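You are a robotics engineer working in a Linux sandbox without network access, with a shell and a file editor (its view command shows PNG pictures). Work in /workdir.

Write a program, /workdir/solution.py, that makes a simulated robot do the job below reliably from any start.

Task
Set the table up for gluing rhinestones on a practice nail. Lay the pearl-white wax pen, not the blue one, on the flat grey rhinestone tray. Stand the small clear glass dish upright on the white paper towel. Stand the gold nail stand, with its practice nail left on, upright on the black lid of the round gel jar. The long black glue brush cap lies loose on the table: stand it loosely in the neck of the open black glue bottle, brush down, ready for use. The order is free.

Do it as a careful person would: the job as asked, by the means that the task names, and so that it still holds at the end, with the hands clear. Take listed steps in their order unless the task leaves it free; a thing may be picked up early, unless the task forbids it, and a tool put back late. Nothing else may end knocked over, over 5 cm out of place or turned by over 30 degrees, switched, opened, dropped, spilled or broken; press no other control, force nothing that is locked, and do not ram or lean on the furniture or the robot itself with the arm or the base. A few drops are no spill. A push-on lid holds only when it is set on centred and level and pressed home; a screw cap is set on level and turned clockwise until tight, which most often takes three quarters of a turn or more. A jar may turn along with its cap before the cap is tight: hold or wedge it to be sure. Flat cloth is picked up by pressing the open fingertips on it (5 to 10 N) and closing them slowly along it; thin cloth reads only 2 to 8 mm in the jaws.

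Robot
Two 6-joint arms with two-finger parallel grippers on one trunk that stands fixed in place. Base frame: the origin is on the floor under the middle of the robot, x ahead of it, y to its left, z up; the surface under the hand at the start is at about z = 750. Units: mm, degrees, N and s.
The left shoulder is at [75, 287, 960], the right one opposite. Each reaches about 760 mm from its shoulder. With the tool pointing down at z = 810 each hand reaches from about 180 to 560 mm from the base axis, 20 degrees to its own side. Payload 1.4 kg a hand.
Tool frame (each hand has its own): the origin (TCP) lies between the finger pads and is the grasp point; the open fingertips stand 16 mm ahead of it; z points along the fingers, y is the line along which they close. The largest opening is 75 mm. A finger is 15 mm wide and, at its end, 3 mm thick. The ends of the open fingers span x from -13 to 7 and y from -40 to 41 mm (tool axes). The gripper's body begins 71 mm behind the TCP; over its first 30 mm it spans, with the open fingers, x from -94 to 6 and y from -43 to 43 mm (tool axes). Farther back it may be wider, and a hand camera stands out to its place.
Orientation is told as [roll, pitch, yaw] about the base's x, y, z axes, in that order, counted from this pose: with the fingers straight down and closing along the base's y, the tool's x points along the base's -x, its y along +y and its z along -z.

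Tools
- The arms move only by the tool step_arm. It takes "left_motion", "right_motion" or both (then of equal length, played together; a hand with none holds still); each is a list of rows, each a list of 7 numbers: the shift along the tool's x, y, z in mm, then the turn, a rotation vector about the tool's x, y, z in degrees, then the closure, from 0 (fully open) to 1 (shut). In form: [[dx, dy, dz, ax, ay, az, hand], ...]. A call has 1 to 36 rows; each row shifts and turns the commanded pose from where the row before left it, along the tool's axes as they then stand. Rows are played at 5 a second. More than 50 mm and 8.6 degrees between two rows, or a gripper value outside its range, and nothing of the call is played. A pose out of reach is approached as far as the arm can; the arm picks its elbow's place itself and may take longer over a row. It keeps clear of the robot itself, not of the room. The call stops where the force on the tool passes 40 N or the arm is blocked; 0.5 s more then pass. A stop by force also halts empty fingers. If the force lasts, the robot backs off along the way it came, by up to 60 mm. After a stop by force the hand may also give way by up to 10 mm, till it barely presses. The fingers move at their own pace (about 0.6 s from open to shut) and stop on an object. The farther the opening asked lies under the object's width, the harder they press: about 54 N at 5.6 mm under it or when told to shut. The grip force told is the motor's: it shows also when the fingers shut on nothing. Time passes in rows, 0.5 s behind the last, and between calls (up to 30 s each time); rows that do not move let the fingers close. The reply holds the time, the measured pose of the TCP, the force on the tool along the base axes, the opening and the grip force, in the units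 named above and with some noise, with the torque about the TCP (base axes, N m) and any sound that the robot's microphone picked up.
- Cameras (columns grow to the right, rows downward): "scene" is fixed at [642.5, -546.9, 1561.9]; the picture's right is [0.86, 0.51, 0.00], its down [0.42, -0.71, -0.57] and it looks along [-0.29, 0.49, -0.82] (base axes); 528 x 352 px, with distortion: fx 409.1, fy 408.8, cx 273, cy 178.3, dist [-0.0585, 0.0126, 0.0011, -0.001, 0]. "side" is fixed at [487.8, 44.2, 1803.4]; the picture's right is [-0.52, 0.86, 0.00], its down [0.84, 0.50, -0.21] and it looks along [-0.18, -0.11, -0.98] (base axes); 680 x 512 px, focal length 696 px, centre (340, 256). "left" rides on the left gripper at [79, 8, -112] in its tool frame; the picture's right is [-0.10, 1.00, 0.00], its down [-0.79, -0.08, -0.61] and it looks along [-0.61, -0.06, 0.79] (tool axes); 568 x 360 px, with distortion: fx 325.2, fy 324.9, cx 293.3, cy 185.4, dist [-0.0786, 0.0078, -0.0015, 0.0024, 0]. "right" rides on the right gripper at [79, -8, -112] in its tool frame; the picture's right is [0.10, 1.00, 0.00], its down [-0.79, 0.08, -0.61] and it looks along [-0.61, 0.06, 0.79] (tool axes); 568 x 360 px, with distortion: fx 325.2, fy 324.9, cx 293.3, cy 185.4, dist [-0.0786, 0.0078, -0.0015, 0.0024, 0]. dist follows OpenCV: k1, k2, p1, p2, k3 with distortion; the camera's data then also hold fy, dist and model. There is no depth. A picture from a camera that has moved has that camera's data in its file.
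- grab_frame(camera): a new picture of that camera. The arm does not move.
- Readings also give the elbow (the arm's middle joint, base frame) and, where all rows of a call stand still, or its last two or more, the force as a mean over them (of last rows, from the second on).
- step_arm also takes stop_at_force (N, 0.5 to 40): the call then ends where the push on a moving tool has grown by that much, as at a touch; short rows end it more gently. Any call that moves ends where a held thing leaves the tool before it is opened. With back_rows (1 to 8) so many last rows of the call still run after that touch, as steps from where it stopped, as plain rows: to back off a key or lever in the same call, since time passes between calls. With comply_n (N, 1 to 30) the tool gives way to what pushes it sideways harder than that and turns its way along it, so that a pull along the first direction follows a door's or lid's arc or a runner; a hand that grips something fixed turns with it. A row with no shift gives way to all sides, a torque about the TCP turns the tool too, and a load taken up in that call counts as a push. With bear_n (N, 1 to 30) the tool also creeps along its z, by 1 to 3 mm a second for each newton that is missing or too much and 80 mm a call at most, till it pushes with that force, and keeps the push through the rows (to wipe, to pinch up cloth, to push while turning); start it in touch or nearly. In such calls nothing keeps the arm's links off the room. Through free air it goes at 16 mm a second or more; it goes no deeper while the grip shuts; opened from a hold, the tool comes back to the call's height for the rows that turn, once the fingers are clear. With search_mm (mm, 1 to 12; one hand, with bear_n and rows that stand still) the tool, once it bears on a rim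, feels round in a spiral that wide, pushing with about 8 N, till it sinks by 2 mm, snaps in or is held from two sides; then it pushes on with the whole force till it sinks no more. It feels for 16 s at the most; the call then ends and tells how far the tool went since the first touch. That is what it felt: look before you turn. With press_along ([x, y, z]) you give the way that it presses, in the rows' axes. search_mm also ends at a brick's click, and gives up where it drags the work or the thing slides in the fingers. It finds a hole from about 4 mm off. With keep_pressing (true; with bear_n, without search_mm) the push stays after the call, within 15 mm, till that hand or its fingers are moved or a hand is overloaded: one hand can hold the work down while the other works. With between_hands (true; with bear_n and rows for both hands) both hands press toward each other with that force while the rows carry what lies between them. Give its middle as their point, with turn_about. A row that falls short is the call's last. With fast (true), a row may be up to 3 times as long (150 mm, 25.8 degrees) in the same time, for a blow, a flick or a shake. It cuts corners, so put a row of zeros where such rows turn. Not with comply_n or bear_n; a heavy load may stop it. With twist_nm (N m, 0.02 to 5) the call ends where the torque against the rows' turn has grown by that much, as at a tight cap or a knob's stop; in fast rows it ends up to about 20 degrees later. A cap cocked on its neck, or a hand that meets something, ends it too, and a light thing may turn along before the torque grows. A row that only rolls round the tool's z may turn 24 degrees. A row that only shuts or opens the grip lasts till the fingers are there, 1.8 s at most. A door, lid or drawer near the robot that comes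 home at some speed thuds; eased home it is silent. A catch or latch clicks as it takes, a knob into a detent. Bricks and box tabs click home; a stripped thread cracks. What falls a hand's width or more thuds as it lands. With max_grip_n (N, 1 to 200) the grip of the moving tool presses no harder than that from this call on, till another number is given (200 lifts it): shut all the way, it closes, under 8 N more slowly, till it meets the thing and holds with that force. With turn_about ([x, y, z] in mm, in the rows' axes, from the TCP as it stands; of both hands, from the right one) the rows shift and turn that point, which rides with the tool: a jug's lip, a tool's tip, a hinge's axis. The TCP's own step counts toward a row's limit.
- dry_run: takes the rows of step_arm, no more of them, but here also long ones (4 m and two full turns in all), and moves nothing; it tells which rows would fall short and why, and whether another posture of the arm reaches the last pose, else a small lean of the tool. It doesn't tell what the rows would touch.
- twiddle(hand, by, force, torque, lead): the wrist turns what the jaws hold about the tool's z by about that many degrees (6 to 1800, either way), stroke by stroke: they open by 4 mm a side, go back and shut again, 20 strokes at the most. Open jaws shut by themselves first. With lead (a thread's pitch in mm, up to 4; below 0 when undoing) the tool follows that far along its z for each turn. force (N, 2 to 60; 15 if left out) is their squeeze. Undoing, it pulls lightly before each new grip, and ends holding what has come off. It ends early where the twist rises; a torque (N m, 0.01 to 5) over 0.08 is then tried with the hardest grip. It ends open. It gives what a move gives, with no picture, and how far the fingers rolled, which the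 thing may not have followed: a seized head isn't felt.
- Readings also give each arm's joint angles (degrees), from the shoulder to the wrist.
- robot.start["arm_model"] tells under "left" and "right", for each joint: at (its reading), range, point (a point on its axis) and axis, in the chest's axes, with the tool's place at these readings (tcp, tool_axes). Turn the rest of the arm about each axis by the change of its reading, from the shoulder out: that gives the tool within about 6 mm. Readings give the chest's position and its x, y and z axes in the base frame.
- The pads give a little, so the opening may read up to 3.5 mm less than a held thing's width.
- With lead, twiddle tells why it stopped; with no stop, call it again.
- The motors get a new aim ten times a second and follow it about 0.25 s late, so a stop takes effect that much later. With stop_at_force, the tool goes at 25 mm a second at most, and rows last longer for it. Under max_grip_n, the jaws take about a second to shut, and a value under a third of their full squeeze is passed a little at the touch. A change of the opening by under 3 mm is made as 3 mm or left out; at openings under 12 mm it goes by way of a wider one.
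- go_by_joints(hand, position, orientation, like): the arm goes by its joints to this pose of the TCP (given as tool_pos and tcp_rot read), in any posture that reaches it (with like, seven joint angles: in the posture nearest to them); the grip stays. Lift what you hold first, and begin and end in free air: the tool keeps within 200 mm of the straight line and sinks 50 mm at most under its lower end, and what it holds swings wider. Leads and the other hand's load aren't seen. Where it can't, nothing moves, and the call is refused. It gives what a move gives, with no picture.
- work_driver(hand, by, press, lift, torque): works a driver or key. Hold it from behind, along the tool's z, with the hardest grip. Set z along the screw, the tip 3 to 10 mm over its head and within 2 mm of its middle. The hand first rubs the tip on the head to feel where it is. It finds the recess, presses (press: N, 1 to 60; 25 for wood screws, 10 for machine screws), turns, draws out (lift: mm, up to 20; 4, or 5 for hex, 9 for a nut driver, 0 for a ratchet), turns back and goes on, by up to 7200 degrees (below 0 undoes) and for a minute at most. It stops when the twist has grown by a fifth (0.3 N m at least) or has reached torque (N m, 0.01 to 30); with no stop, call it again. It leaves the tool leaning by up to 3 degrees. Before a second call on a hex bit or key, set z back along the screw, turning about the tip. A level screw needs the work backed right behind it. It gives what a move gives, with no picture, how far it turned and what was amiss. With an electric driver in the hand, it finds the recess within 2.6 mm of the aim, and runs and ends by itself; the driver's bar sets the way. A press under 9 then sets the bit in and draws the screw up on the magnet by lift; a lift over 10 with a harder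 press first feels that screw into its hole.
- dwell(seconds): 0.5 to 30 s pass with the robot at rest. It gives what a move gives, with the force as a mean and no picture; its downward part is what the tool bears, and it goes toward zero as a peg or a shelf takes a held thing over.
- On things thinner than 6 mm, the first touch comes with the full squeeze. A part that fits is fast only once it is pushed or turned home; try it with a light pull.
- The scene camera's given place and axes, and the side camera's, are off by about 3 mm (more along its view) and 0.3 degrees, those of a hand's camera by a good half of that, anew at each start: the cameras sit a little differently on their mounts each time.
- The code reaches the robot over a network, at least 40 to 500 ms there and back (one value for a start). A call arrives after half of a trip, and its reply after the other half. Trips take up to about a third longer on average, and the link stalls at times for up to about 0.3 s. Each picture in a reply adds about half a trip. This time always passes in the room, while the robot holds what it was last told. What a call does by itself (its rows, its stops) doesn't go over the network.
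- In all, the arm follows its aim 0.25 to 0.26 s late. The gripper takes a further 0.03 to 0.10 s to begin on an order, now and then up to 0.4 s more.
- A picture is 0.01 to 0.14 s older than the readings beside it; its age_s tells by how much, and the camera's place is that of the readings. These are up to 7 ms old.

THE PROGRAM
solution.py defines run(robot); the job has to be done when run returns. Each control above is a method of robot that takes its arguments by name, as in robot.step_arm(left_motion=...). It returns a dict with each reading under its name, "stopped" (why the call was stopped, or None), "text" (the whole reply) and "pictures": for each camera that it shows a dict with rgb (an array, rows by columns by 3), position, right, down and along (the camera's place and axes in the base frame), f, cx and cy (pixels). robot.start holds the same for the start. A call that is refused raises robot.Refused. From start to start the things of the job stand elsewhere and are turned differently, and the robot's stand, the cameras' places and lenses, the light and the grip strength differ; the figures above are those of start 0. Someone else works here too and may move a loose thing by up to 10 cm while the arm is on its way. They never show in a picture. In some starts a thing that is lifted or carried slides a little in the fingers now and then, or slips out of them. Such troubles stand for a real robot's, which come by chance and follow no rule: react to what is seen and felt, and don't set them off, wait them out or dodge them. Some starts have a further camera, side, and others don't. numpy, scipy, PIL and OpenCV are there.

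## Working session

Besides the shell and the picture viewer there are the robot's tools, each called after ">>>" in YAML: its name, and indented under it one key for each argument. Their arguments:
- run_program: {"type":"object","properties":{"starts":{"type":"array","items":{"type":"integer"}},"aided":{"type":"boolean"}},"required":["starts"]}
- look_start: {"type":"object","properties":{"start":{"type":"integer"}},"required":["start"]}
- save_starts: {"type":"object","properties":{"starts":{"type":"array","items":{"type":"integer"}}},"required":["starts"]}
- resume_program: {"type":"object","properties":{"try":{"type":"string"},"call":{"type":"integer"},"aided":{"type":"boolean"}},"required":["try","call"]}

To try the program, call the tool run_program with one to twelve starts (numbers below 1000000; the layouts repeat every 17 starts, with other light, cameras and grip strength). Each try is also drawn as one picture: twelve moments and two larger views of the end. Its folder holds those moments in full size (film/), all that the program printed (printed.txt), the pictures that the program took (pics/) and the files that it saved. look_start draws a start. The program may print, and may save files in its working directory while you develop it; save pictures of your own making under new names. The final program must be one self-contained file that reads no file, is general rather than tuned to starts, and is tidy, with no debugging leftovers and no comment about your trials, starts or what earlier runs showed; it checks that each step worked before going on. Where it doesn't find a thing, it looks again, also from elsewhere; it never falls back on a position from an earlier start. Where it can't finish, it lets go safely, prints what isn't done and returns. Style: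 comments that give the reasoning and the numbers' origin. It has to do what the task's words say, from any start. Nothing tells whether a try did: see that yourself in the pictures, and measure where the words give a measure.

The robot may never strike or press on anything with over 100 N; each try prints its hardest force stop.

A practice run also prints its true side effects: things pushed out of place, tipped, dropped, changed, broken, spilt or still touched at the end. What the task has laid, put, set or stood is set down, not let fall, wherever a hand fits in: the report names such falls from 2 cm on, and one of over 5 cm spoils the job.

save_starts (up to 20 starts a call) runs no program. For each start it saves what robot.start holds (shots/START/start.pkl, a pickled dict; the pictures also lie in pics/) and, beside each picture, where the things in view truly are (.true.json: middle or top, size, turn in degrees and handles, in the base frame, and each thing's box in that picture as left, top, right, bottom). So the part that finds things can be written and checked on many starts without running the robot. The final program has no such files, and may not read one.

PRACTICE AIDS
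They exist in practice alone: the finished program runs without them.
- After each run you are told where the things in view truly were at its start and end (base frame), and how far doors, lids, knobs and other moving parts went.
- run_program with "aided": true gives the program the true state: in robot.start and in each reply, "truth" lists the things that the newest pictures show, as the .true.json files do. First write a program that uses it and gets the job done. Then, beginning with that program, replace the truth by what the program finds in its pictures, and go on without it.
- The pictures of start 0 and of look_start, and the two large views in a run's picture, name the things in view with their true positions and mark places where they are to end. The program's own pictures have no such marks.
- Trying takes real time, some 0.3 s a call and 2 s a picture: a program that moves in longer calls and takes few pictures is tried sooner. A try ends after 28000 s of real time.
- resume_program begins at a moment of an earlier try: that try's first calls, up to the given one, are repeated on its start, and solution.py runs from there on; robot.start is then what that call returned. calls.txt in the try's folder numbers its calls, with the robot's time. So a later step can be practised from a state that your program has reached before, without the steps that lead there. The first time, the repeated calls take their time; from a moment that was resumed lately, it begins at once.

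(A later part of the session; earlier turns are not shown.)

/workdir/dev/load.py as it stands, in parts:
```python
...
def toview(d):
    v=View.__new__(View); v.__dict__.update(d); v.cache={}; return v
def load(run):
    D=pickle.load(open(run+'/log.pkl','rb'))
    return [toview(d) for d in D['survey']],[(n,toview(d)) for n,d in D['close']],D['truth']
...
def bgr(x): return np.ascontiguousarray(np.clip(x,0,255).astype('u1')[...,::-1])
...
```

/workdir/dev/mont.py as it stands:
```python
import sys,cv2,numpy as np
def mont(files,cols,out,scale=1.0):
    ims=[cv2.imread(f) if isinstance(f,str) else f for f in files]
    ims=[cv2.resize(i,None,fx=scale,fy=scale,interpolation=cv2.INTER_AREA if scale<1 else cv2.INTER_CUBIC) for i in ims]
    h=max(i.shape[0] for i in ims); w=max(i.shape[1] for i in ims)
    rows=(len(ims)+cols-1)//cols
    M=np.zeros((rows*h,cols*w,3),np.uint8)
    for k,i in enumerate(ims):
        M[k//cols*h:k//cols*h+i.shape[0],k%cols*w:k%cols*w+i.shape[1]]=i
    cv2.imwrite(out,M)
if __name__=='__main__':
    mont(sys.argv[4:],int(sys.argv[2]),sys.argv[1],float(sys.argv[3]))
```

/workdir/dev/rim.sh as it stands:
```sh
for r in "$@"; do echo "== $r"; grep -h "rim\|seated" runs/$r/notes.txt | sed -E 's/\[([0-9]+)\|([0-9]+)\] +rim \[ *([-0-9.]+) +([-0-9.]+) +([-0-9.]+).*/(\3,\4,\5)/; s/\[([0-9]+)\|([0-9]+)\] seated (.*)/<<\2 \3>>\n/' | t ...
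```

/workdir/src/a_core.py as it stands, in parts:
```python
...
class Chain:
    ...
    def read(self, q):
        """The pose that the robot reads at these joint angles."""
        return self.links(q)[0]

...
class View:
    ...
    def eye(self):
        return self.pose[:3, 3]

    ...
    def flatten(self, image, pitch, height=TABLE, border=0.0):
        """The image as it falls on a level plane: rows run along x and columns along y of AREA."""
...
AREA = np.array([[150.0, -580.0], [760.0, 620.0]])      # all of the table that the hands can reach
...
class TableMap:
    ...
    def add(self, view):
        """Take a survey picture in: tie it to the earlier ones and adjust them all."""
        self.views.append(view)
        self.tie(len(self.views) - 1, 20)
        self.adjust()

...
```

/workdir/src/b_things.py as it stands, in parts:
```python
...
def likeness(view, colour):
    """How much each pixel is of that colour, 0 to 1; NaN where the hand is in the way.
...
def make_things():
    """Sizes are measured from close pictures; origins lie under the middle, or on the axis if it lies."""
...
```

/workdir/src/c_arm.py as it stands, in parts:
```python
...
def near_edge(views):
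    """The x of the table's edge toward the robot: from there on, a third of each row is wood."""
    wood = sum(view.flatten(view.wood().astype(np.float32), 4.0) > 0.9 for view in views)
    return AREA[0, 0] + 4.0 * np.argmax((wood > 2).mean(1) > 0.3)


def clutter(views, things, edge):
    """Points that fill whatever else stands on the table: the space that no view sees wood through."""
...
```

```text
truly, at the end (base frame, mm): pearl wax pen middle [323.0, 109.0, 763.0], turned 177.0 degrees; rhinestone tray middle [324.0, 107.0, 754.0], turned 177.0 degrees; dappen dish middle [469.0, 210.0, 765.0], turned -120.0 degrees; paper towel middle [469.0, 210.0, 751.0], its own corners [[506.0, 281.0, 750.0], [506.0, 281.0, 751.0], [541.0, 177.0, 751.0], [541.0, 177.0, 750.0]], 54% lying open; gold nail stand middle [451.0, -135.0, 813.0], turned 74.0 degrees; gel jar lid middle [446.0, -134.0, 789.0], turned 90.0 degrees; glue brush cap middle [455.0, -24.0, 810.0], turned 61.0 degrees; nail glue bottle middle [455.0, -24.0, 778.0], turned -126.0 degrees; direction slider middle [303.0, -390.0, 825.0], slid to 0.0 (shut 0.0, open 14.0); drill power switch middle [343.0, -382.0, 822.0], turned to -13.0 degrees (shut -13.0, open 13.0); speed dial middle [342.0, -441.0, 826.0], turned to 0.0 degrees (shut 0.0, open 270.0); nail drill handpiece middle [265.0, 297.0, 766.0], turned 90.0 degrees; handpiece cradle middle [265.0, 300.0, 761.0], turned 90.0 degrees; nail drill control box middle [325.0, -420.0, 785.0], turned 90.0 degrees; cherry brush cap middle [365.0, 435.0, 789.0], turned 76.0 degrees; primer brush cap middle [333.0, -175.0, 787.0], turned 98.0 degrees
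truly, parts that move: sanding band turns from 0 (shut) to 360 (open) degrees: -0 at the start, -0 to -0 on the way, -0 at the end; direction slider slides from 0 (shut) to 14 (open) mm: 0 at the start, 0 to 0 on the way, 0 at the end; drill power switch turns from -13 (shut) to 13 (open) degrees: -13 at the start, -13 to -13 on the way, -13 at the end; speed dial turns from 0 (shut) to 270 (open) degrees: 0 at the start, 0 to 0 on the way, 0 at the end; rhinestone box lid turns from 0 (shut) to 115 (open) degrees: -0 at the start, -0 to -0 on the way, -0 at the end
Done: the pen, the dish, the stand and the cap are seen in their places.
real 1287 cpu 141 calls 416

start 44: the program ran to its end; ended at 826 s after 443 calls; force stops 0; side effects: none; picture: runs/017_start44/film.png
truly, at the start (base frame, mm): pearl wax pen middle [342.0, -89.0, 755.0], turned -12.0 degrees; rhinestone tray middle [376.0, 110.0, 754.0], turned 162.0 degrees; dappen dish middle [344.0, 399.0, 764.0], turned -7.0 degrees; paper towel middle [519.0, 160.0, 751.0], its own corners [[556.0, 231.0, 750.0], [556.0, 231.0, 751.0], [591.0, 127.0, 751.0], [591.0, 127.0, 750.0]], 53% lying open; gold nail stand middle [450.0, -320.0, 768.0], turned 90.0 degrees; gel jar lid middle [496.0, -184.0, 789.0], turned 90.0 degrees; glue brush cap middle [417.0, -20.0, 759.0], turned 90.0 degrees; nail glue bottle middle [477.0, -102.0, 778.0], turned 55.0 degrees; primer brush cap middle [383.0, -225.0, 787.0], turned 98.0 degrees; primer bottle middle [383.0, -225.0, 774.0], turned 98.0 degrees; nail drill handpiece middle [315.0, 247.0, 766.0], turned 90.0 degrees; cotton swab middle [336.0, -229.0, 752.0], turned -168.0 degrees; liner brush middle [424.0, -169.0, 755.0],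 turned 23.0 degrees; handpiece cradle middle [315.0, 250.0, 761.0], turned 90.0 degrees; blue wax pen middle [383.0, -244.0, 756.0], turned -173.0 degrees; builder gel jar middle [496.0, -184.0, 770.0], turned 90.0 degrees
truly, at the end (base frame, mm): pearl wax pen middle [381.0, 110.0, 763.0], turned -18.0 degrees; rhinestone tray middle [376.0, 110.0, 754.0], turned 162.0 degrees; dappen dish middle [518.0, 162.0, 765.0], turned -12.0 degrees; paper towel middle [519.0, 160.0, 751.0], its own corners [[556.0, 231.0, 750.0], [556.0, 231.0, 751.0], [591.0, 127.0, 751.0], [591.0, 127.0, 750.0]], 53% lying open; gold nail stand middle [499.0, -185.0, 813.0], turned 75.0 degrees; gel jar lid middle [496.0, -184.0, 789.0], turned 90.0 degrees; glue brush cap middle [476.0, -101.0, 810.0], turned 52.0 degrees; nail glue bottle middle [476.0, -101.0, 778.0], turned 55.0 degrees; sanding band middle [316.0, 331.0, 766.0], turned to 0.0 degrees (shut 0.0, open 360.0); direction slider middle [353.0, -440.0, 825.0], slid to 0.0 (shut 0.0, open 14.0); nail drill handpiece middle [315.0, 247.0, 766.0], turned 89.0 degrees; handpiece cradle middle [315.0, 250.0, 761.0], turned 90.0 degrees; drill power switch middle [393.0, -432.0, 822.0], turned to -13.0 degrees (shut -13.0, open 13.0); cherry brush cap middle [415.0, 385.0, 789.0], turned 76.0 degrees; primer brush cap middle [383.0, -225.0, 787.0], turned 98.0 degrees; cotton swab middle [336.0, -229.0, 752.0], turned -168.0 degrees
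truly, parts that move: sanding band turns from 0 (shut) to 360 (open) degrees: -0 at the start, -0 to -0 on the way, 0 at the end; direction slider slides from 0 (shut) to 14 (open) mm: 0 at the start, 0 to 0 on the way, 0 at the end; drill power switch turns from -13 (shut) to 13 (open) degrees: -13 at the start, -13 to -13 on the way, -13 at the end; speed dial turns from 0 (shut) to 270 (open) degrees: 0 at the start, 0 to 0 on the way, 0 at the end; rhinestone box lid turns from 0 (shut) to 115 (open) degrees: -0 at the start, -0 to -0 on the way, -0 at the end
Done: the pen, the dish, the stand and the cap are seen in their places.
real 1410 cpu 140 calls 443

start 45: the program ran to its end; ended at 772 s after 431 calls; force stops 0; side effects: none; picture: runs/017_start45/film.png
truly, at the start (base frame, mm): pearl wax pen middle [385.0, -17.0, 755.0], turned 8.0 degrees; rhinestone tray middle [448.0, 139.0, 754.0], turned 106.0 degrees; dappen dish middle [471.0, 227.0, 764.0], turned 87.0 degrees; paper towel middle [569.0, 111.0, 751.0], its own corners [[606.0, 181.0, 750.0], [606.0, 181.0, 751.0], [641.0, 77.0, 751.0], [641.0, 77.0, 750.0]], 53% lying open; gold nail stand middle [500.0, -370.0, 768.0], turned 90.0 degrees; gel jar lid middle [546.0, -234.0, 789.0], turned 90.0 degrees; glue brush cap middle [468.0, -70.0, 759.0], turned 90.0 degrees; nail glue bottle middle [511.0, -141.0, 778.0], turned -145.0 degrees; primer brush cap middle [433.0, -275.0, 787.0], turned 98.0 degrees; nail drill handpiece middle [365.0, 197.0, 766.0], turned 90.0 degrees; cotton swab middle [386.0, -279.0, 752.0], turned -168.0 degrees; handpiece cradle middle [365.0, 200.0, 761.0], turned 90.0 degrees; primer bottle middle [433.0, -275.0, 774.0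], turned 98.0 degrees; liner brush middle [474.0, -219.0, 755.0], turned 23.0 degrees; blue wax pen middle [433.0, -294.0, 756.0], turned -173.0 degrees; sanding band middle [365.0, 281.0, 766.0], turned to -0.0 degrees (shut 0.0, open 360.0)
truly, at the end (base frame, mm): pearl wax pen middle [449.0, 138.0, 763.0], turned -74.0 degrees; rhinestone tray middle [448.0, 139.0, 754.0], turned 106.0 degrees; dappen dish middle [569.0, 106.0, 765.0], turned 0.0 degrees; paper towel middle [569.0, 110.0, 751.0], its own corners [[606.0, 181.0, 750.0], [606.0, 181.0, 751.0], [641.0, 77.0, 751.0], [641.0, 77.0, 750.0]], 53% lying open; gold nail stand middle [549.0, -236.0, 813.0], turned 90.0 degrees; gel jar lid middle [546.0, -234.0, 789.0], turned 90.0 degrees; glue brush cap middle [511.0, -141.0, 810.0], turned 57.0 degrees; nail glue bottle middle [511.0, -141.0, 778.0], turned -145.0 degrees; sanding band middle [365.0, 281.0, 766.0], turned to -0.0 degrees (shut 0.0, open 360.0); primer brush cap middle [433.0, -275.0, 787.0], turned 98.0 degrees; direction slider middle [403.0, -490.0, 825.0], slid to 0.0 (shut 0.0, open 14.0); cotton swab middle [386.0, -279.0, 752.0], turned -168.0 degrees; nail drill handpiece middle [365.0, 197.0, 766.0], turned 90.0 degrees; handpiece cradle middle [365.0, 200.0, 761.0], turned 90.0 degrees; cherry brush cap middle [465.0, 335.0, 789.0], turned 76.0 degrees; primer bottle middle [433.0, -275.0, 774.0], turned 98.0 degrees
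truly, parts that move: sanding band turns from 0 (shut) to 360 (open) degrees: -0 at the start, -0 to -0 on the way, -0 at the end; direction slider slides from 0 (shut) to 14 (open) mm: 0 at the start, 0 to 0 on the way, 0 at the end; drill power switch turns from -13 (shut) to 13 (open) degrees: -13 at the start, -13 to -13 on the way, -13 at the end; clamp lamp switch turns from -13 (shut) to 13 (open) degrees: 13 at the start, 13 to 13 on the way, 13 at the end; speed dial turns from 0 (shut) to 270 (open) degrees: 0 at the start, 0 to 0 on the way, 0 at the end; rhinestone box lid turns from 0 (shut) to 115 (open) degrees: -0 at the start, -0 to -0 on the way, -0 at the end
Done: the pen, the dish, the stand and the cap are seen in their places.
real 1307 cpu 135 calls 431

start 46: the program ran to its end; ended at 860 s after 433 calls; force stops 0; side effects: none; picture: runs/017_start46/film.png
truly, at the start (base frame, mm): pearl wax pen middle [388.0, 47.0, 755.0], turned 155.0 degrees; rhinestone tray middle [399.0, 157.0, 754.0], turned -95.0 degrees; dappen dish middle [423.0, 295.0, 764.0], turned -64.0 degrees; paper towel middle [519.0, 161.0, 751.0], its own corners [[556.0, 231.0, 750.0], [556.0, 231.0, 751.0], [591.0, 127.0, 751.0], [591.0, 127.0, 750.0]], 53% lying open; gold nail stand middle [450.0, -320.0, 768.0], turned 90.0 degrees; gel jar lid middle [496.0, -184.0, 789.0], turned 90.0 degrees; glue brush cap middle [418.0, -20.0, 759.0], turned 90.0 degrees; nail glue bottle middle [418.0, -75.0, 778.0], turned 98.0 degrees; primer brush cap middle [383.0, -225.0, 787.0], turned 98.0 degrees; nail drill handpiece middle [315.0, 247.0, 766.0], turned 90.0 degrees; primer bottle middle [383.0, -225.0, 774.0], turned 98.0 degrees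; cotton swab middle [336.0, -229.0, 752.0], turned -168.0 degrees; handpiece cradle middle [315.0, 250.0, 761.0], turned 90.0 degrees; liner brush middle [424.0, -169.0, 755.0], turned 23.0 degrees; blue wax pen middle [383.0, -244.0, 756.0], turned -173.0 degrees; sanding band middle [315.0, 331.0, 766.0], turned to -0.0 degrees (shut 0.0, open 360.0)
truly, at the end (base frame, mm): pearl wax pen middle [401.0, 159.0, 763.0], turned 86.0 degrees; rhinestone tray middle [399.0, 157.0, 754.0], turned -95.0 degrees; dappen dish middle [516.0, 159.0, 765.0], turned -172.0 degrees; paper towel middle [519.0, 161.0, 751.0], its own corners [[556.0, 232.0, 750.0], [556.0, 232.0, 751.0], [592.0, 128.0, 751.0], [592.0, 128.0, 750.0]], 53% lying open; gold nail stand middle [499.0, -183.0, 813.0], turned 75.0 degrees; gel jar lid middle [496.0, -185.0, 789.0], turned 90.0 degrees; glue brush cap middle [417.0, -75.0, 810.0], turned 37.0 degrees; nail glue bottle middle [417.0, -75.0, 778.0], turned 98.0 degrees; direction slider middle [353.0, -440.0, 825.0], slid to 0.0 (shut 0.0, open 14.0); sanding band middle [315.0, 331.0, 766.0], turned to -0.0 degrees (shut 0.0, open 360.0); nail drill handpiece middle [315.0, 247.0, 766.0], turned 90.0 degrees; drill power switch middle [394.0, -432.0, 822.0], turned to -13.0 degrees (shut -13.0, open 13.0); primer brush cap middle [383.0, -225.0, 787.0], turned 98.0 degrees; handpiece cradle middle [315.0, 250.0, 761.0], turned 90.0 degrees; cherry brush cap middle [415.0, 385.0, 789.0], turned 76.0 degrees; cotton swab middle [336.0, -229.0, 752.0], turned -168.0 degrees
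truly, parts that move: sanding band turns from 0 (shut) to 360 (open) degrees: -0 at the start, -0 to -0 on the way, -0 at the end; direction slider slides from 0 (shut) to 14 (open) mm: 0 at the start, 0 to 0 on the way, 0 at the end; drill power switch turns from -13 (shut) to 13 (open) degrees: -13 at the start, -13 to -13 on the way, -13 at the end; speed dial turns from 0 (shut) to 270 (open) degrees: 0 at the start, 0 to 0 on the way, 0 at the end; rhinestone box lid turns from 0 (shut) to 115 (open) degrees: -0 at the start, -0 to -0 on the way, -0 at the end
Done: the pen, the dish, the stand and the cap are seen in their places.
real 1449 cpu 146 calls 433

start 47: the program ran to its end; ended at 920 s after 499 calls; force stops 0; side effects: none; picture: runs/017_start47/film.png
truly, at the start (base frame, mm): pearl wax pen middle [348.0, 71.0, 755.0], turned -175.0 degrees; rhinestone tray middle [380.0, 170.0, 754.0], turned 90.0 degrees; dappen dish middle [422.0, 319.0, 764.0], turned -80.0 degrees; paper towel middle [519.0, 160.0, 751.0], its own corners [[556.0, 231.0, 750.0], [556.0, 231.0, 751.0], [591.0, 127.0, 751.0], [591.0, 127.0, 750.0]], 53% lying open; gold nail stand middle [450.0, -320.0, 768.0], turned 90.0 degrees; gel jar lid middle [496.0, -184.0, 789.0], turned 90.0 degrees; glue brush cap middle [417.0, -20.0, 759.0], turned 90.0 degrees; nail glue bottle middle [482.0, -92.0, 778.0], turned 17.0 degrees; nail drill handpiece middle [315.0, 247.0, 766.0], turned 90.0 degrees; handpiece cradle middle [315.0, 250.0, 761.0], turned 90.0 degrees; primer brush cap middle [383.0, -225.0, 787.0], turned 98.0 degrees; primer bottle middle [383.0, -225.0, 774.0], turned 98.0 degrees; cotton swab middle [336.0, -229.0, 752.0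], turned -168.0 degrees; sanding band middle [315.0, 331.0, 766.0], turned to -0.0 degrees (shut 0.0, open 360.0); liner brush middle [424.0, -169.0, 755.0], turned 23.0 degrees; blue wax pen middle [383.0, -244.0, 756.0], turned -173.0 degrees
truly, at the end (base frame, mm): pearl wax pen middle [380.0, 173.0, 763.0], turned 90.0 degrees; rhinestone tray middle [380.0, 170.0, 754.0], turned 90.0 degrees; dappen dish middle [516.0, 159.0, 765.0], turned -45.0 degrees; paper towel middle [519.0, 160.0, 751.0], its own corners [[556.0, 231.0, 750.0], [556.0, 231.0, 751.0], [591.0, 127.0, 751.0], [591.0, 127.0, 750.0]], 53% lying open; gold nail stand middle [499.0, -184.0, 813.0], turned 75.0 degrees; gel jar lid middle [496.0, -184.0, 789.0], turned 90.0 degrees; glue brush cap middle [482.0, -92.0, 810.0], turned 43.0 degrees; nail glue bottle middle [482.0, -92.0, 778.0], turned 17.0 degrees; direction slider middle [353.0, -440.0, 825.0], slid to 0.0 (shut 0.0, open 14.0); nail drill handpiece middle [315.0, 247.0, 766.0], turned 90.0 degrees; drill power switch middle [393.0, -432.0, 822.0], turned to -13.0 degrees (shut -13.0, open 13.0); handpiece cradle middle [315.0, 250.0, 761.0], turned 90.0 degrees; primer brush cap middle [383.0, -225.0, 787.0], turned 98.0 degrees; cherry brush cap middle [415.0, 385.0, 789.0], turned 76.0 degrees; cotton swab middle [336.0, -229.0, 752.0], turned -168.0 degrees; speed dial middle [392.0, -491.0, 826.0], turned to 0.0 degrees (shut 0.0, open 270.0)
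truly, parts that move: sanding band turns from 0 (shut) to 360 (open) degrees: -0 at the start, -0 to -0 on the way, -0 at the end; direction slider slides from 0 (shut) to 14 (open) mm: 0 at the start, 0 to 0 on the way, 0 at the end; drill power switch turns from -13 (shut) to 13 (open) degrees: -13 at the start, -13 to -13 on the way, -13 at the end; speed dial turns from 0 (shut) to 270 (open) degrees: 0 at the start, 0 to 0 on the way, 0 at the end; rhinestone box lid turns from 0 (shut) to 115 (open) degrees: -0 at the start, -0 to -0 on the way, -0 at the end
Done: the pen, the dish, the stand and the cap are seen in their places.
real 1668 cpu 167 calls 499

start 48: the program ran to its end; ended at 778 s after 447 calls; force stops 0; side effects: none; picture: runs/017_start48/film.png
truly, at the start (base frame, mm): pearl wax pen middle [310.0, 23.0, 755.0], turned 56.0 degrees; rhinestone tray middle [380.0, 170.0, 754.0], turned 90.0 degrees; dappen dish middle [396.0, 252.0, 764.0], turned 6.0 degrees; paper towel middle [519.0, 161.0, 751.0], its own corners [[556.0, 231.0, 750.0], [556.0, 231.0, 751.0], [591.0, 127.0, 751.0], [591.0, 127.0, 750.0]], 53% lying open; gold nail stand middle [450.0, -320.0, 768.0], turned 90.0 degrees; gel jar lid middle [496.0, -184.0, 789.0], turned 90.0 degrees; glue brush cap middle [418.0, -20.0, 759.0], turned 90.0 degrees; nail glue bottle middle [492.0, -72.0, 778.0], turned 63.0 degrees; primer brush cap middle [383.0, -225.0, 787.0], turned 98.0 degrees; nail drill handpiece middle [315.0, 247.0, 766.0], turned 90.0 degrees; cotton swab middle [336.0, -229.0, 752.0], turned -168.0 degrees; primer bottle middle [383.0, -225.0, 774.0], turned 98.0 degrees; liner brush middle [424.0, -169.0, 755.0], turned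 23.0 degrees; handpiece cradle middle [315.0, 250.0, 761.0], turned 90.0 degrees; blue wax pen middle [383.0, -244.0, 756.0], turned -173.0 degrees; coiled cord middle [255.0, -139.0, 678.0]
truly, at the end (base frame, mm): pearl wax pen middle [374.0, 172.0, 763.0], turned 98.0 degrees; rhinestone tray middle [380.0, 170.0, 754.0], turned 90.0 degrees; dappen dish middle [519.0, 156.0, 765.0], turned -157.0 degrees; paper towel middle [519.0, 161.0, 751.0], its own corners [[555.0, 231.0, 750.0], [555.0, 231.0, 751.0], [591.0, 127.0, 751.0], [591.0, 127.0, 750.0]], 54% lying open; gold nail stand middle [499.0, -183.0, 813.0], turned 75.0 degrees; gel jar lid middle [496.0, -184.0, 789.0], turned 90.0 degrees; glue brush cap middle [493.0, -72.0, 810.0], turned 34.0 degrees; nail glue bottle middle [493.0, -72.0, 778.0], turned 63.0 degrees; sanding band middle [315.0, 331.0, 766.0], turned to -0.0 degrees (shut 0.0, open 360.0); direction slider middle [353.0, -440.0, 825.0], slid to 0.0 (shut 0.0, open 14.0); nail drill handpiece middle [315.0, 247.0, 766.0], turned 90.0 degrees; drill power switch middle [394.0, -432.0, 822.0], turned to -13.0 degrees (shut -13.0, open 13.0); handpiece cradle middle [315.0, 250.0, 761.0], turned 90.0 degrees; cherry brush cap middle [415.0, 385.0, 789.0], turned 76.0 degrees; primer brush cap middle [383.0, -225.0, 787.0], turned 98.0 degrees; cotton swab middle [336.0, -229.0, 752.0], turned -168.0 degrees
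truly, parts that move: sanding band turns from 0 (shut) to 360 (open) degrees: -0 at the start, -0 to -0 on the way, -0 at the end; direction slider slides from 0 (shut) to 14 (open) mm: 0 at the start, 0 to 0 on the way, 0 at the end; drill power switch turns from -13 (shut) to 13 (open) degrees: -13 at the start, -13 to -13 on the way, -13 at the end; speed dial turns from 0 (shut) to 270 (open) degrees: 0 at the start, 0 to 0 on the way, 0 at the end; rhinestone box lid turns from 0 (shut) to 115 (open) degrees: -0 at the start, -0 to -0 on the way, -0 at the end
Done: the pen, the dish, the stand and the cap are seen in their places.
real 1417 cpu 149 calls 447

start 49: the program ran to its end; ended at 950 s after 504 calls; force stops 0; side effects: none; picture: runs/017_start49/film.png
truly, at the start (base frame, mm): pearl wax pen middle [400.0, 101.0, 755.0], turned -159.0 degrees; rhinestone tray middle [452.0, 215.0, 754.0], turned 84.0 degrees; dappen dish middle [439.0, 365.0, 764.0], turned 149.0 degrees; paper towel middle [569.0, 211.0, 751.0], its own corners [[606.0, 281.0, 750.0], [606.0, 281.0, 751.0], [641.0, 177.0, 751.0], [641.0, 177.0, 750.0]], 53% lying open; gold nail stand middle [500.0, -270.0, 768.0], turned 90.0 degrees; gel jar lid middle [546.0, -134.0, 789.0], turned 90.0 degrees; glue brush cap middle [467.0, 30.0, 759.0], turned 90.0 degrees; nail glue bottle middle [547.0, -30.0, 778.0], turned -74.0 degrees; nail drill handpiece middle [365.0, 297.0, 766.0], turned 90.0 degrees; primer brush cap middle [433.0, -175.0, 787.0], turned 98.0 degrees; handpiece cradle middle [365.0, 300.0, 761.0], turned 90.0 degrees; cotton swab middle [386.0, -179.0, 752.0], turned -168.0 degrees; primer bottle middle [433.0, -175.0, 774.0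], turned 98.0 degrees; liner brush middle [474.0, -119.0, 755.0], turned 23.0 degrees; blue wax pen middle [433.0, -194.0, 756.0], turned -173.0 degrees; sanding band middle [365.0, 381.0, 766.0], turned to -0.0 degrees (shut 0.0, open 360.0)
truly, at the end (base frame, mm): pearl wax pen middle [454.0, 218.0, 763.0], turned 84.0 degrees; rhinestone tray middle [452.0, 215.0, 754.0], turned 84.0 degrees; dappen dish middle [568.0, 209.0, 765.0], turned -148.0 degrees; paper towel middle [569.0, 211.0, 751.0], its own corners [[606.0, 281.0, 750.0], [606.0, 281.0, 751.0], [641.0, 177.0, 751.0], [641.0, 177.0, 750.0]], 53% lying open; gold nail stand middle [549.0, -136.0, 813.0], turned 89.0 degrees; gel jar lid middle [546.0, -134.0, 789.0], turned 90.0 degrees; glue brush cap middle [547.0, -30.0, 810.0], turned 98.0 degrees; nail glue bottle middle [547.0, -30.0, 778.0], turned -74.0 degrees; direction slider middle [403.0, -390.0, 825.0], slid to 0.0 (shut 0.0, open 14.0); nail drill handpiece middle [365.0, 297.0, 766.0], turned 90.0 degrees; sanding band middle [365.0, 381.0, 766.0], turned to -0.0 degrees (shut 0.0, open 360.0); handpiece cradle middle [365.0, 300.0, 761.0], turned 90.0 degrees; drill power switch middle [443.0, -382.0, 822.0], turned to -13.0 degrees (shut -13.0, open 13.0); speed dial middle [442.0, -441.0, 826.0], turned to 0.0 degrees (shut 0.0, open 270.0); nail drill control box middle [425.0, -420.0, 785.0], turned 90.0 degrees; cherry brush cap middle [465.0, 435.0, 789.0], turned 76.0 degrees
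truly, parts that move: sanding band turns from 0 (shut) to 360 (open) degrees: -0 at the start, -0 to -0 on the way, -0 at the end; direction slider slides from 0 (shut) to 14 (open) mm: 0 at the start, 0 to 0 on the way, 0 at the end; drill power switch turns from -13 (shut) to 13 (open) degrees: -13 at the start, -13 to -13 on the way, -13 at the end; speed dial turns from 0 (shut) to 270 (open) degrees: 0 at the start, 0 to 0 on the way, 0 at the end; rhinestone box lid turns from 0 (shut) to 115 (open) degrees: -0 at the start, -0 to -0 on the way, -0 at the end
Setback: no hand can take the pen to its place.
Done: the pen, the dish, the stand and the cap are seen in their places.
real 1526 cpu 158 calls 504

start 50: the program ran to its end; ended at 765 s after 412 calls; force stops 0; side effects: none; picture: runs/017_start50/film.png
truly, at the start (base frame, mm): pearl wax pen middle [412.0, 48.0, 755.0], turned 171.0 degrees; rhinestone tray middle [396.0, 159.0, 754.0], turned -69.0 degrees; dappen dish middle [431.0, 302.0, 764.0], turned -161.0 degrees; paper towel middle [519.0, 161.0, 751.0], its own corners [[556.0, 231.0, 750.0], [556.0, 231.0, 751.0], [591.0, 127.0, 751.0], [591.0, 127.0, 750.0]], 53% lying open; gold nail stand middle [450.0, -320.0, 768.0], turned 90.0 degrees; gel jar lid middle [496.0, -184.0, 789.0], turned 90.0 degrees; glue brush cap middle [418.0, -20.0, 759.0], turned 90.0 degrees; nail glue bottle middle [496.0, -74.0, 778.0], turned 53.0 degrees; primer brush cap middle [383.0, -225.0, 787.0], turned 98.0 degrees; primer bottle middle [383.0, -225.0, 774.0], turned 98.0 degrees; nail drill handpiece middle [315.0, 247.0, 766.0], turned 90.0 degrees; cotton swab middle [336.0, -229.0, 752.0], turned -168.0 degrees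; liner brush middle [424.0, -169.0, 755.0], turned 23.0 degrees; handpiece cradle middle [315.0, 250.0, 761.0], turned 90.0 degrees; blue wax pen middle [383.0, -244.0, 756.0], turned -173.0 degrees; builder gel jar middle [496.0, -184.0, 770.0], turned 90.0 degrees
truly, at the end (base frame, mm): pearl wax pen middle [396.0, 162.0, 763.0], turned 111.0 degrees; rhinestone tray middle [396.0, 159.0, 754.0], turned -69.0 degrees; dappen dish middle [518.0, 159.0, 765.0], turned 113.0 degrees; paper towel middle [519.0, 161.0, 751.0], its own corners [[556.0, 231.0, 750.0], [556.0, 231.0, 751.0], [591.0, 127.0, 751.0], [591.0, 127.0, 750.0]], 53% lying open; gold nail stand middle [497.0, -186.0, 813.0], turned 75.0 degrees; gel jar lid middle [496.0, -184.0, 789.0], turned 90.0 degrees; glue brush cap middle [495.0, -73.0, 810.0], turned 119.0 degrees; nail glue bottle middle [495.0, -73.0, 778.0], turned 53.0 degrees; direction slider middle [353.0, -440.0, 825.0], slid to 0.0 (shut 0.0, open 14.0); sanding band middle [315.0, 331.0, 766.0], turned to -0.0 degrees (shut 0.0, open 360.0); nail drill handpiece middle [315.0, 247.0, 766.0], turned 90.0 degrees; drill power switch middle [394.0, -432.0, 822.0], turned to -13.0 degrees (shut -13.0, open 13.0); handpiece cradle middle [315.0, 250.0, 761.0], turned 90.0 degrees; cherry brush cap middle [415.0, 385.0, 789.0], turned 76.0 degrees; primer brush cap middle [383.0, -225.0, 787.0], turned 98.0 degrees; cotton swab middle [336.0, -229.0, 752.0], turned -168.0 degrees
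truly, parts that move: sanding band turns from 0 (shut) to 360 (open) degrees: -0 at the start, -0 to -0 on the way, -0 at the end; direction slider slides from 0 (shut) to 14 (open) mm: 0 at the start, 0 to 0 on the way, 0 at the end; drill power switch turns from -13 (shut) to 13 (open) degrees: -13 at the start, -13 to -13 on the way, -13 at the end; speed dial turns from 0 (shut) to 270 (open) degrees: 0 at the start, 0 to 0 on the way, 0 at the end; rhinestone box lid turns from 0 (shut) to 115 (open) degrees: -0 at the start, -0 to -0 on the way, -0 at the end
Done: the pen, the dish, the stand and the cap are seen in their places.
real 1252 cpu 138 calls 412

start 55: the program ran to its end; ended at 1880 s after 1066 calls; force stops 0; side effects: none; picture: runs/017_start55/film.png
truly, at the start (base frame, mm): pearl wax pen middle [397.0, 3.0, 755.0], turned 178.0 degrees; rhinestone tray middle [394.0, 97.0, 754.0], turned -108.0 degrees; dappen dish middle [385.0, 194.0, 764.0], turned -101.0 degrees; paper towel middle [519.0, 111.0, 751.0], its own corners [[556.0, 181.0, 750.0], [556.0, 181.0, 751.0], [591.0, 77.0, 751.0], [591.0, 77.0, 750.0]], 53% lying open; gold nail stand middle [450.0, -370.0, 768.0], turned 90.0 degrees; gel jar lid middle [496.0, -234.0, 789.0], turned 90.0 degrees; glue brush cap middle [418.0, -70.0, 759.0], turned 90.0 degrees; nail glue bottle middle [470.0, -141.0, 778.0], turned 149.0 degrees; primer brush cap middle [383.0, -275.0, 787.0], turned 98.0 degrees; nail drill handpiece middle [315.0, 197.0, 766.0], turned 90.0 degrees; primer bottle middle [383.0, -275.0, 774.0], turned 98.0 degrees; cotton swab middle [336.0, -279.0, 752.0], turned -168.0 degrees; handpiece cradle middle [315.0, 200.0, 761.0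], turned 90.0 degrees; liner brush middle [424.0, -219.0, 755.0], turned 23.0 degrees; blue wax pen middle [383.0, -294.0, 756.0], turned -173.0 degrees; sanding band middle [315.0, 281.0, 766.0], turned to -0.0 degrees (shut 0.0, open 360.0)
truly, at the end (base frame, mm): pearl wax pen middle [398.0, 99.0, 763.0], turned 72.0 degrees; rhinestone tray middle [394.0, 97.0, 754.0], turned -108.0 degrees; dappen dish middle [385.0, 194.0, 764.0], turned -101.0 degrees; paper towel middle [519.0, 111.0, 751.0], its own corners [[556.0, 181.0, 750.0], [556.0, 181.0, 751.0], [591.0, 77.0, 751.0], [591.0, 77.0, 750.0]], 53% lying open; gold nail stand middle [498.0, -237.0, 813.0], turned 75.0 degrees; gel jar lid middle [496.0, -234.0, 789.0], turned 90.0 degrees; glue brush cap middle [471.0, -141.0, 810.0], turned 54.0 degrees; nail glue bottle middle [471.0, -141.0, 778.0], turned 149.0 degrees; sanding band middle [315.0, 281.0, 766.0], turned to -0.0 degrees (shut 0.0, open 360.0); primer brush cap middle [383.0, -275.0, 787.0], turned 98.0 degrees; cherry brush cap middle [415.0, 335.0, 789.0], turned 76.0 degrees; cotton swab middle [336.0, -279.0, 752.0], turned -168.0 degrees; direction slider middle [353.0, -490.0, 825.0], slid to 0.0 (shut 0.0, open 14.0); primer bottle middle [383.0, -275.0, 774.0], turned 98.0 degrees; rose brush cap middle [423.0, 385.0, 789.0], turned 84.0 degrees; blue wax pen middle [383.0, -294.0, 756.0], turned -173.0 degrees
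truly, parts that move: sanding band turns from 0 (shut) to 360 (open) degrees: -0 at the start, -0 to -0 on the way, -0 at the end; direction slider slides from 0 (shut) to 14 (open) mm: 0 at the start, 0 to 0 on the way, 0 at the end; drill power switch turns from -13 (shut) to 13 (open) degrees: -13 at the start, -13 to -13 on the way, -13 at the end; speed dial turns from 0 (shut) to 270 (open) degrees: 0 at the start, 0 to 0 on the way, 0 at the end; clamp lamp switch turns from -13 (shut) to 13 (open) degrees: 13 at the start, 13 to 13 on the way, 13 at the end; remover pump slides from 0 (shut) to 12 (open) mm: -0 at the start, -0 to -0 on the way, -0 at the end
Setback: the towel is nowhere to be seen.
Setback: the towel is nowhere to be seen.
Setback: the towel is nowhere to be seen.
Setback: the towel is nowhere to be seen.
Setback: the towel is nowhere to be seen.
Setback: the towel is nowhere to be seen.
Setback: the towel is nowhere to be seen.
Setback: the towel is nowhere to be seen.
Setback: the towel is nowhere to be seen.
Setback: the towel is nowhere to be seen.
Setback: the towel is nowhere to be seen.
Setback: the towel is nowhere to be seen.
Not done: the dish is not in place on the towel.
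real 2400 cpu 284 calls 1066
```

```bash
cd /workdir && grep -h "candidate towel" runs/017_start55/notes.txt | head -9 | cut -c1-80; grep -h "set down" runs/017_start*/notes.txt | awk '{printf "%s ", $4}'; echo; grep -h "landed" runs/017_start*/notes.txt | awk '{printf "%s ", $3}'; echo; for s in 40 41 42 43 44 45 46 47 48 49 50 55; do echo -n "$s: "; grep -h "rim\|seated\|land" runs/017_start$s/notes.txt | awk '/rim/{n++; f=1; if(l){printf "L%d ",l; l=0}} /land/{if(f){l++; if(n){printf "%d ",n; n=0}}} /seated/{print "L" l, $3; exit}'; done | paste - - -; for n in pen tray dish towel stand jar cap bottle; do echo -n "$n: "; for s in 40 41 42 43 44 45 46 47 48 49 50 55; do grep -m3 "candidate $n" runs/017_start$s/notes.txt | awk '{print $NF}' | sort -r | head -2 | paste -sd/ | tr '\n' ' '; done; echo; done; grep -h "plan pen\|candidate pen\|candidate tray\|confirm pen\|confirm tray" runs/017_start49/notes.txt | head -10 | cut -c1-110
```

```text
[46|0]   candidate towel [ 516.1  109.4] 0.32
[46|0]   candidate towel [ 684.4  282.5] 0.29
[46|0]   candidate towel [ 326.7  359.9] 0.25
[169|23]   candidate towel [ 516.2  109.8] 0.45
[169|23]   candidate towel [ 672.5  255.9] 0.29
[169|23]   candidate towel [ 318.6  379.7] 0.18
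[235|41]   candidate towel [ 516.2  108.6] 0.36
[235|41]   candidate towel [ 682.8  278.4] 0.27
[235|41]   candidate towel [ 317.3  407.1] 0.11
-0.70 -1.97 -0.62 -0.93 -1.73 -1.69 -0.59 -1.17 -0.61 -2.01 -0.77 -0.87 -1.13 -1.54 19.62 -1.52 -0.58 -0.83 -0.34 -0.00 -1.25 -1.43 -1.10 -1.68 -1.25 -3.89 -0.36 -0.79 -0.26 -1.10 -0.59 -0.98 5.83 -2.78 -0.24 -1.29 -0.61 -0.82 4.94 -2.01 -0.10 -1.53 -0.54 -0.57 -1.82 -0.80 -1.71 
-2.12 -1.66 -1.42 -0.91 -1.35 -1.28 -2.19 -1.27 -1.07 1.31 -1.37 -2.57 0.67 0.38 0.09 -0.89 -1.41 0.30 0.00 1.26 0.54 -2.63 -1.72 -2.01 4.80 -2.24 -1.14 -3.28 -2.61 -0.17 -0.57 -1.79 -1.15 -1.22 0.90 1.38 -1.19 0.37 0.53 3.17 1.22 -1.74 0.51 0.44 2.50 -0.19 -2.49 -4.26 -0.26 -2.11 -3.50 -1.61 -3.44 -3.07 -1.12 -3.09 -2.27 -2.60 -1.50 
40: 4 L12 3 L6 True	41: 7 L11 5 L5 True	42: 7 L13 6 L3 True
43: 4 L13 5 L2 True	44: 2 L12 7 L3 6 L3 True	45: 6 L13 4 L3 True
46: 7 L13 4 L2 True	47: 2 L10 4 L4 4 L3 7 L3 5 L3 3 L3 2 L3 5 L2 True	48: 2 L14 12 L3 2 L2 True
49: 5 L10 7 L4 2 L3 True	50: 2 L11 2 L5 1 L2 True	55: 8 L14 5 L3 True
pen: 0.61/0.28 0.72/0.22 0.65/0.30 0.63/0.19 0.68/0.28 0.51/0.21 0.68/0.19 0.67/0.33 0.60/0.30 0.65/0.25 0.69/0.14 0.55/0.19 
tray: 0.76/0.21 0.77/0.20 0.76/0.24 0.69/0.21 0.75/0.21 0.70/0.21 0.75/0.22 0.77/0.21 0.73/0.22 0.73/0.23 0.75/0.22 0.73/0.28 
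dish: 0.39/0.17 0.50/0.14 0.48/0.23 0.42/0.17 0.57/0.20 0.37/0.18 0.49/0.19 0.45/0.19 0.40/0.19 0.42/0.09 0.46/0.23 0.45/0.11 
towel: 0.70/0.44 0.76/0.49 0.75/0.41 0.71/0.54 0.79/0.49 0.59/0.24 0.77/0.48 0.74/0.46 0.64/0.40 0.58/0.28 0.72/0.46 0.32/0.29 
stand: 0.71/0.14 0.70/0.10 0.74/0.11 0.69/0.09 0.74/0.09 0.75/0.09 0.72/0.08 0.65/0.04 0.63/0.08 0.73/0.05 0.71/0.03 0.62/0.16 
jar: 0.63/0.36 0.61/0.26 0.52/0.35 0.46/0.27 0.57/0.35 0.41/0.38 0.57/0.26 0.60/0.26 0.62/0.32 0.58/0.34 0.59/0.26 0.50/0.33 
cap: 0.55/0.04 0.54/0.11 0.55/0.02 0.66/0.06 0.53/0.13 0.65/0.09 0.57/0.11 0.58/0.13 0.58/0.06 0.63/0.03 0.56/0.17 0.51/0.15 
bottle: 0.80/0.44 0.76/0.45 0.77/0.45 0.76/0.51 0.77/0.43 0.77/0.52 0.74/0.46 0.78/0.43 0.78/0.43 0.75/0.48 0.75/0.41 0.74/0.46 
[46|0]   candidate tray [ 453.6  212.0] 0.73
[46|0]   candidate tray [ 454.7  368.8] 0.23
[46|0]   candidate tray [ 372.5  304.0] 0.20
[46|0]   candidate pen [ 403.0   99.3] 0.65
[46|0]   candidate pen [ 563.1  257.7] 0.13
[46|0]   candidate pen [ 621.8 -518.3] 0.25
[112|18] confirm tray [-0.2 -0.3  0.0  0.0  0.0  0.1] 0.73
[112|18] confirm pen [-0.6 -0.2  0.0  0.0  0.0  0.1] 0.63
[112|18] plan pen 1.23 left [21.3 -0.0  0.0] [-96.1  -0.0 180.0]
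[119|19] confirm pen [ 0.7  0.2  0.0  0.0  0.0 -0.1] 0.72
```

```bash
cd /workdir && cat > dev/v10.py <<'E'
exec(open('/workdir/dev/load.py').read())
D=pickle.load(open(f'runs/{sys.argv[1]}/log.pkl','rb')); V=[toview(d) for d in D['survey']]
ims=[]
for i in map(int,sys.argv[3:]):
    ims+= [bgr(V[i].rgb), bgr(np.dstack([np.nan_to_num(likeness(V[i],c)) for c in sys.argv[2].split(',')])*255)]
mont(ims,2,'v/a.png',0.7)
E
python dev/v10.py 017_start55 white,wood,grey 7 9
```

```text
(no output)
```

View /workdir/v/a.png

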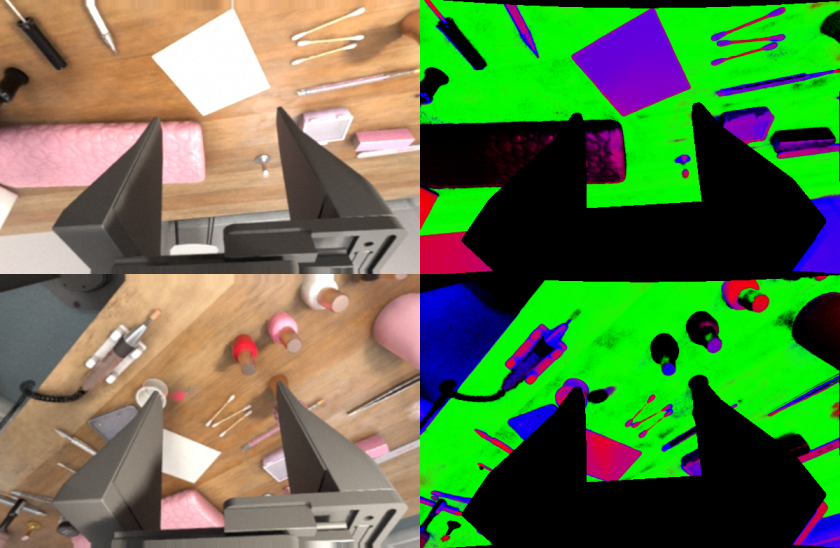

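```bash
cd /workdir && for n in towel jar bottle; do echo -n "$n: "; for s in 40 41 42 43 44 45 46 47 48 49 50 55; do grep -m3 "candidate $n" runs/017_start$s/notes.txt | sed -E 's/.*\[ *([-0-9]+)\.[0-9] +([-0-9]+)\.[0-9]\] (.*)/\3@\1,\2/' | sort -r | sed -n 2p | tr '\n' ' '; done; echo; done; cat > dev/v11.py <<'E'
exec(open('/workdir/dev/off.py').read())
ims=[]
for run in sys.argv[1:]:
    D=pickle.load(open(f'runs/{run}/log.pkl','rb')); V=[toview(d) for d in D['survey']]
    T={t.name:t for t in make_things()}
    for n,t in T.items(): t.pose=D['snaps'][0]['poses'][n]
    C=clutter(V,[t for t in T.values() if t.pose is not None],near_edge(V))
    tot=0;w=1e-3
    for v in V:
        m=v.flatten(v.clear.astype('f4'),2.0); m=m*(1/(1+np.add.outer((AREA[0,0]+2*np.arange(m.shape[0])-v.eye[0])**2,(AREA[0,1]+2*np.arange(m.shape[1])-v.eye[1])**2)/200**2))**3
        tot=tot+v.flatten(v.rgb.astype('f4'),2.0)*m[...,None]; w=w+m[...,None]
    im=bgr(tot/w)
    for p in C[np.argsort(C[:,2])]:
        h=(p[2]-750)/90; cv2.circle(im,(int((p[1]-AREA[0,1])/2),int((p[0]-AREA[0,0])/2)),0,(int(255*(1-h)),0,int(255*h)),1)
    ims.append(im)
mont(ims,2,'v/a.png',1.0)
E
python dev/v11.py 017_start49 017_start44 && echo ok
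```

```text
towel: 0.44@529,161 0.49@528,160 0.41@541,118 0.54@461,207 0.49@531,166 0.24@608,128 0.48@527,161 0.46@532,170 0.40@536,172 0.28@595,215 0.46@529,165 0.29@684,282 
jar: 0.36@402,-108 0.26@402,370 0.35@418,-146 0.27@354,425 0.35@472,-100 0.38@501,-139 0.26@401,371 0.26@404,378 0.32@481,-64 0.34@549,-29 0.26@402,374 0.33@463,-146 
bottle: 0.44@385,-229 0.45@387,-232 0.45@383,-276 0.51@330,-175 0.43@389,-226 0.52@432,-269 0.46@383,-230 0.43@383,-222 0.43@385,-223 0.48@436,-179 0.41@386,-226 0.46@379,-275 
ok
```

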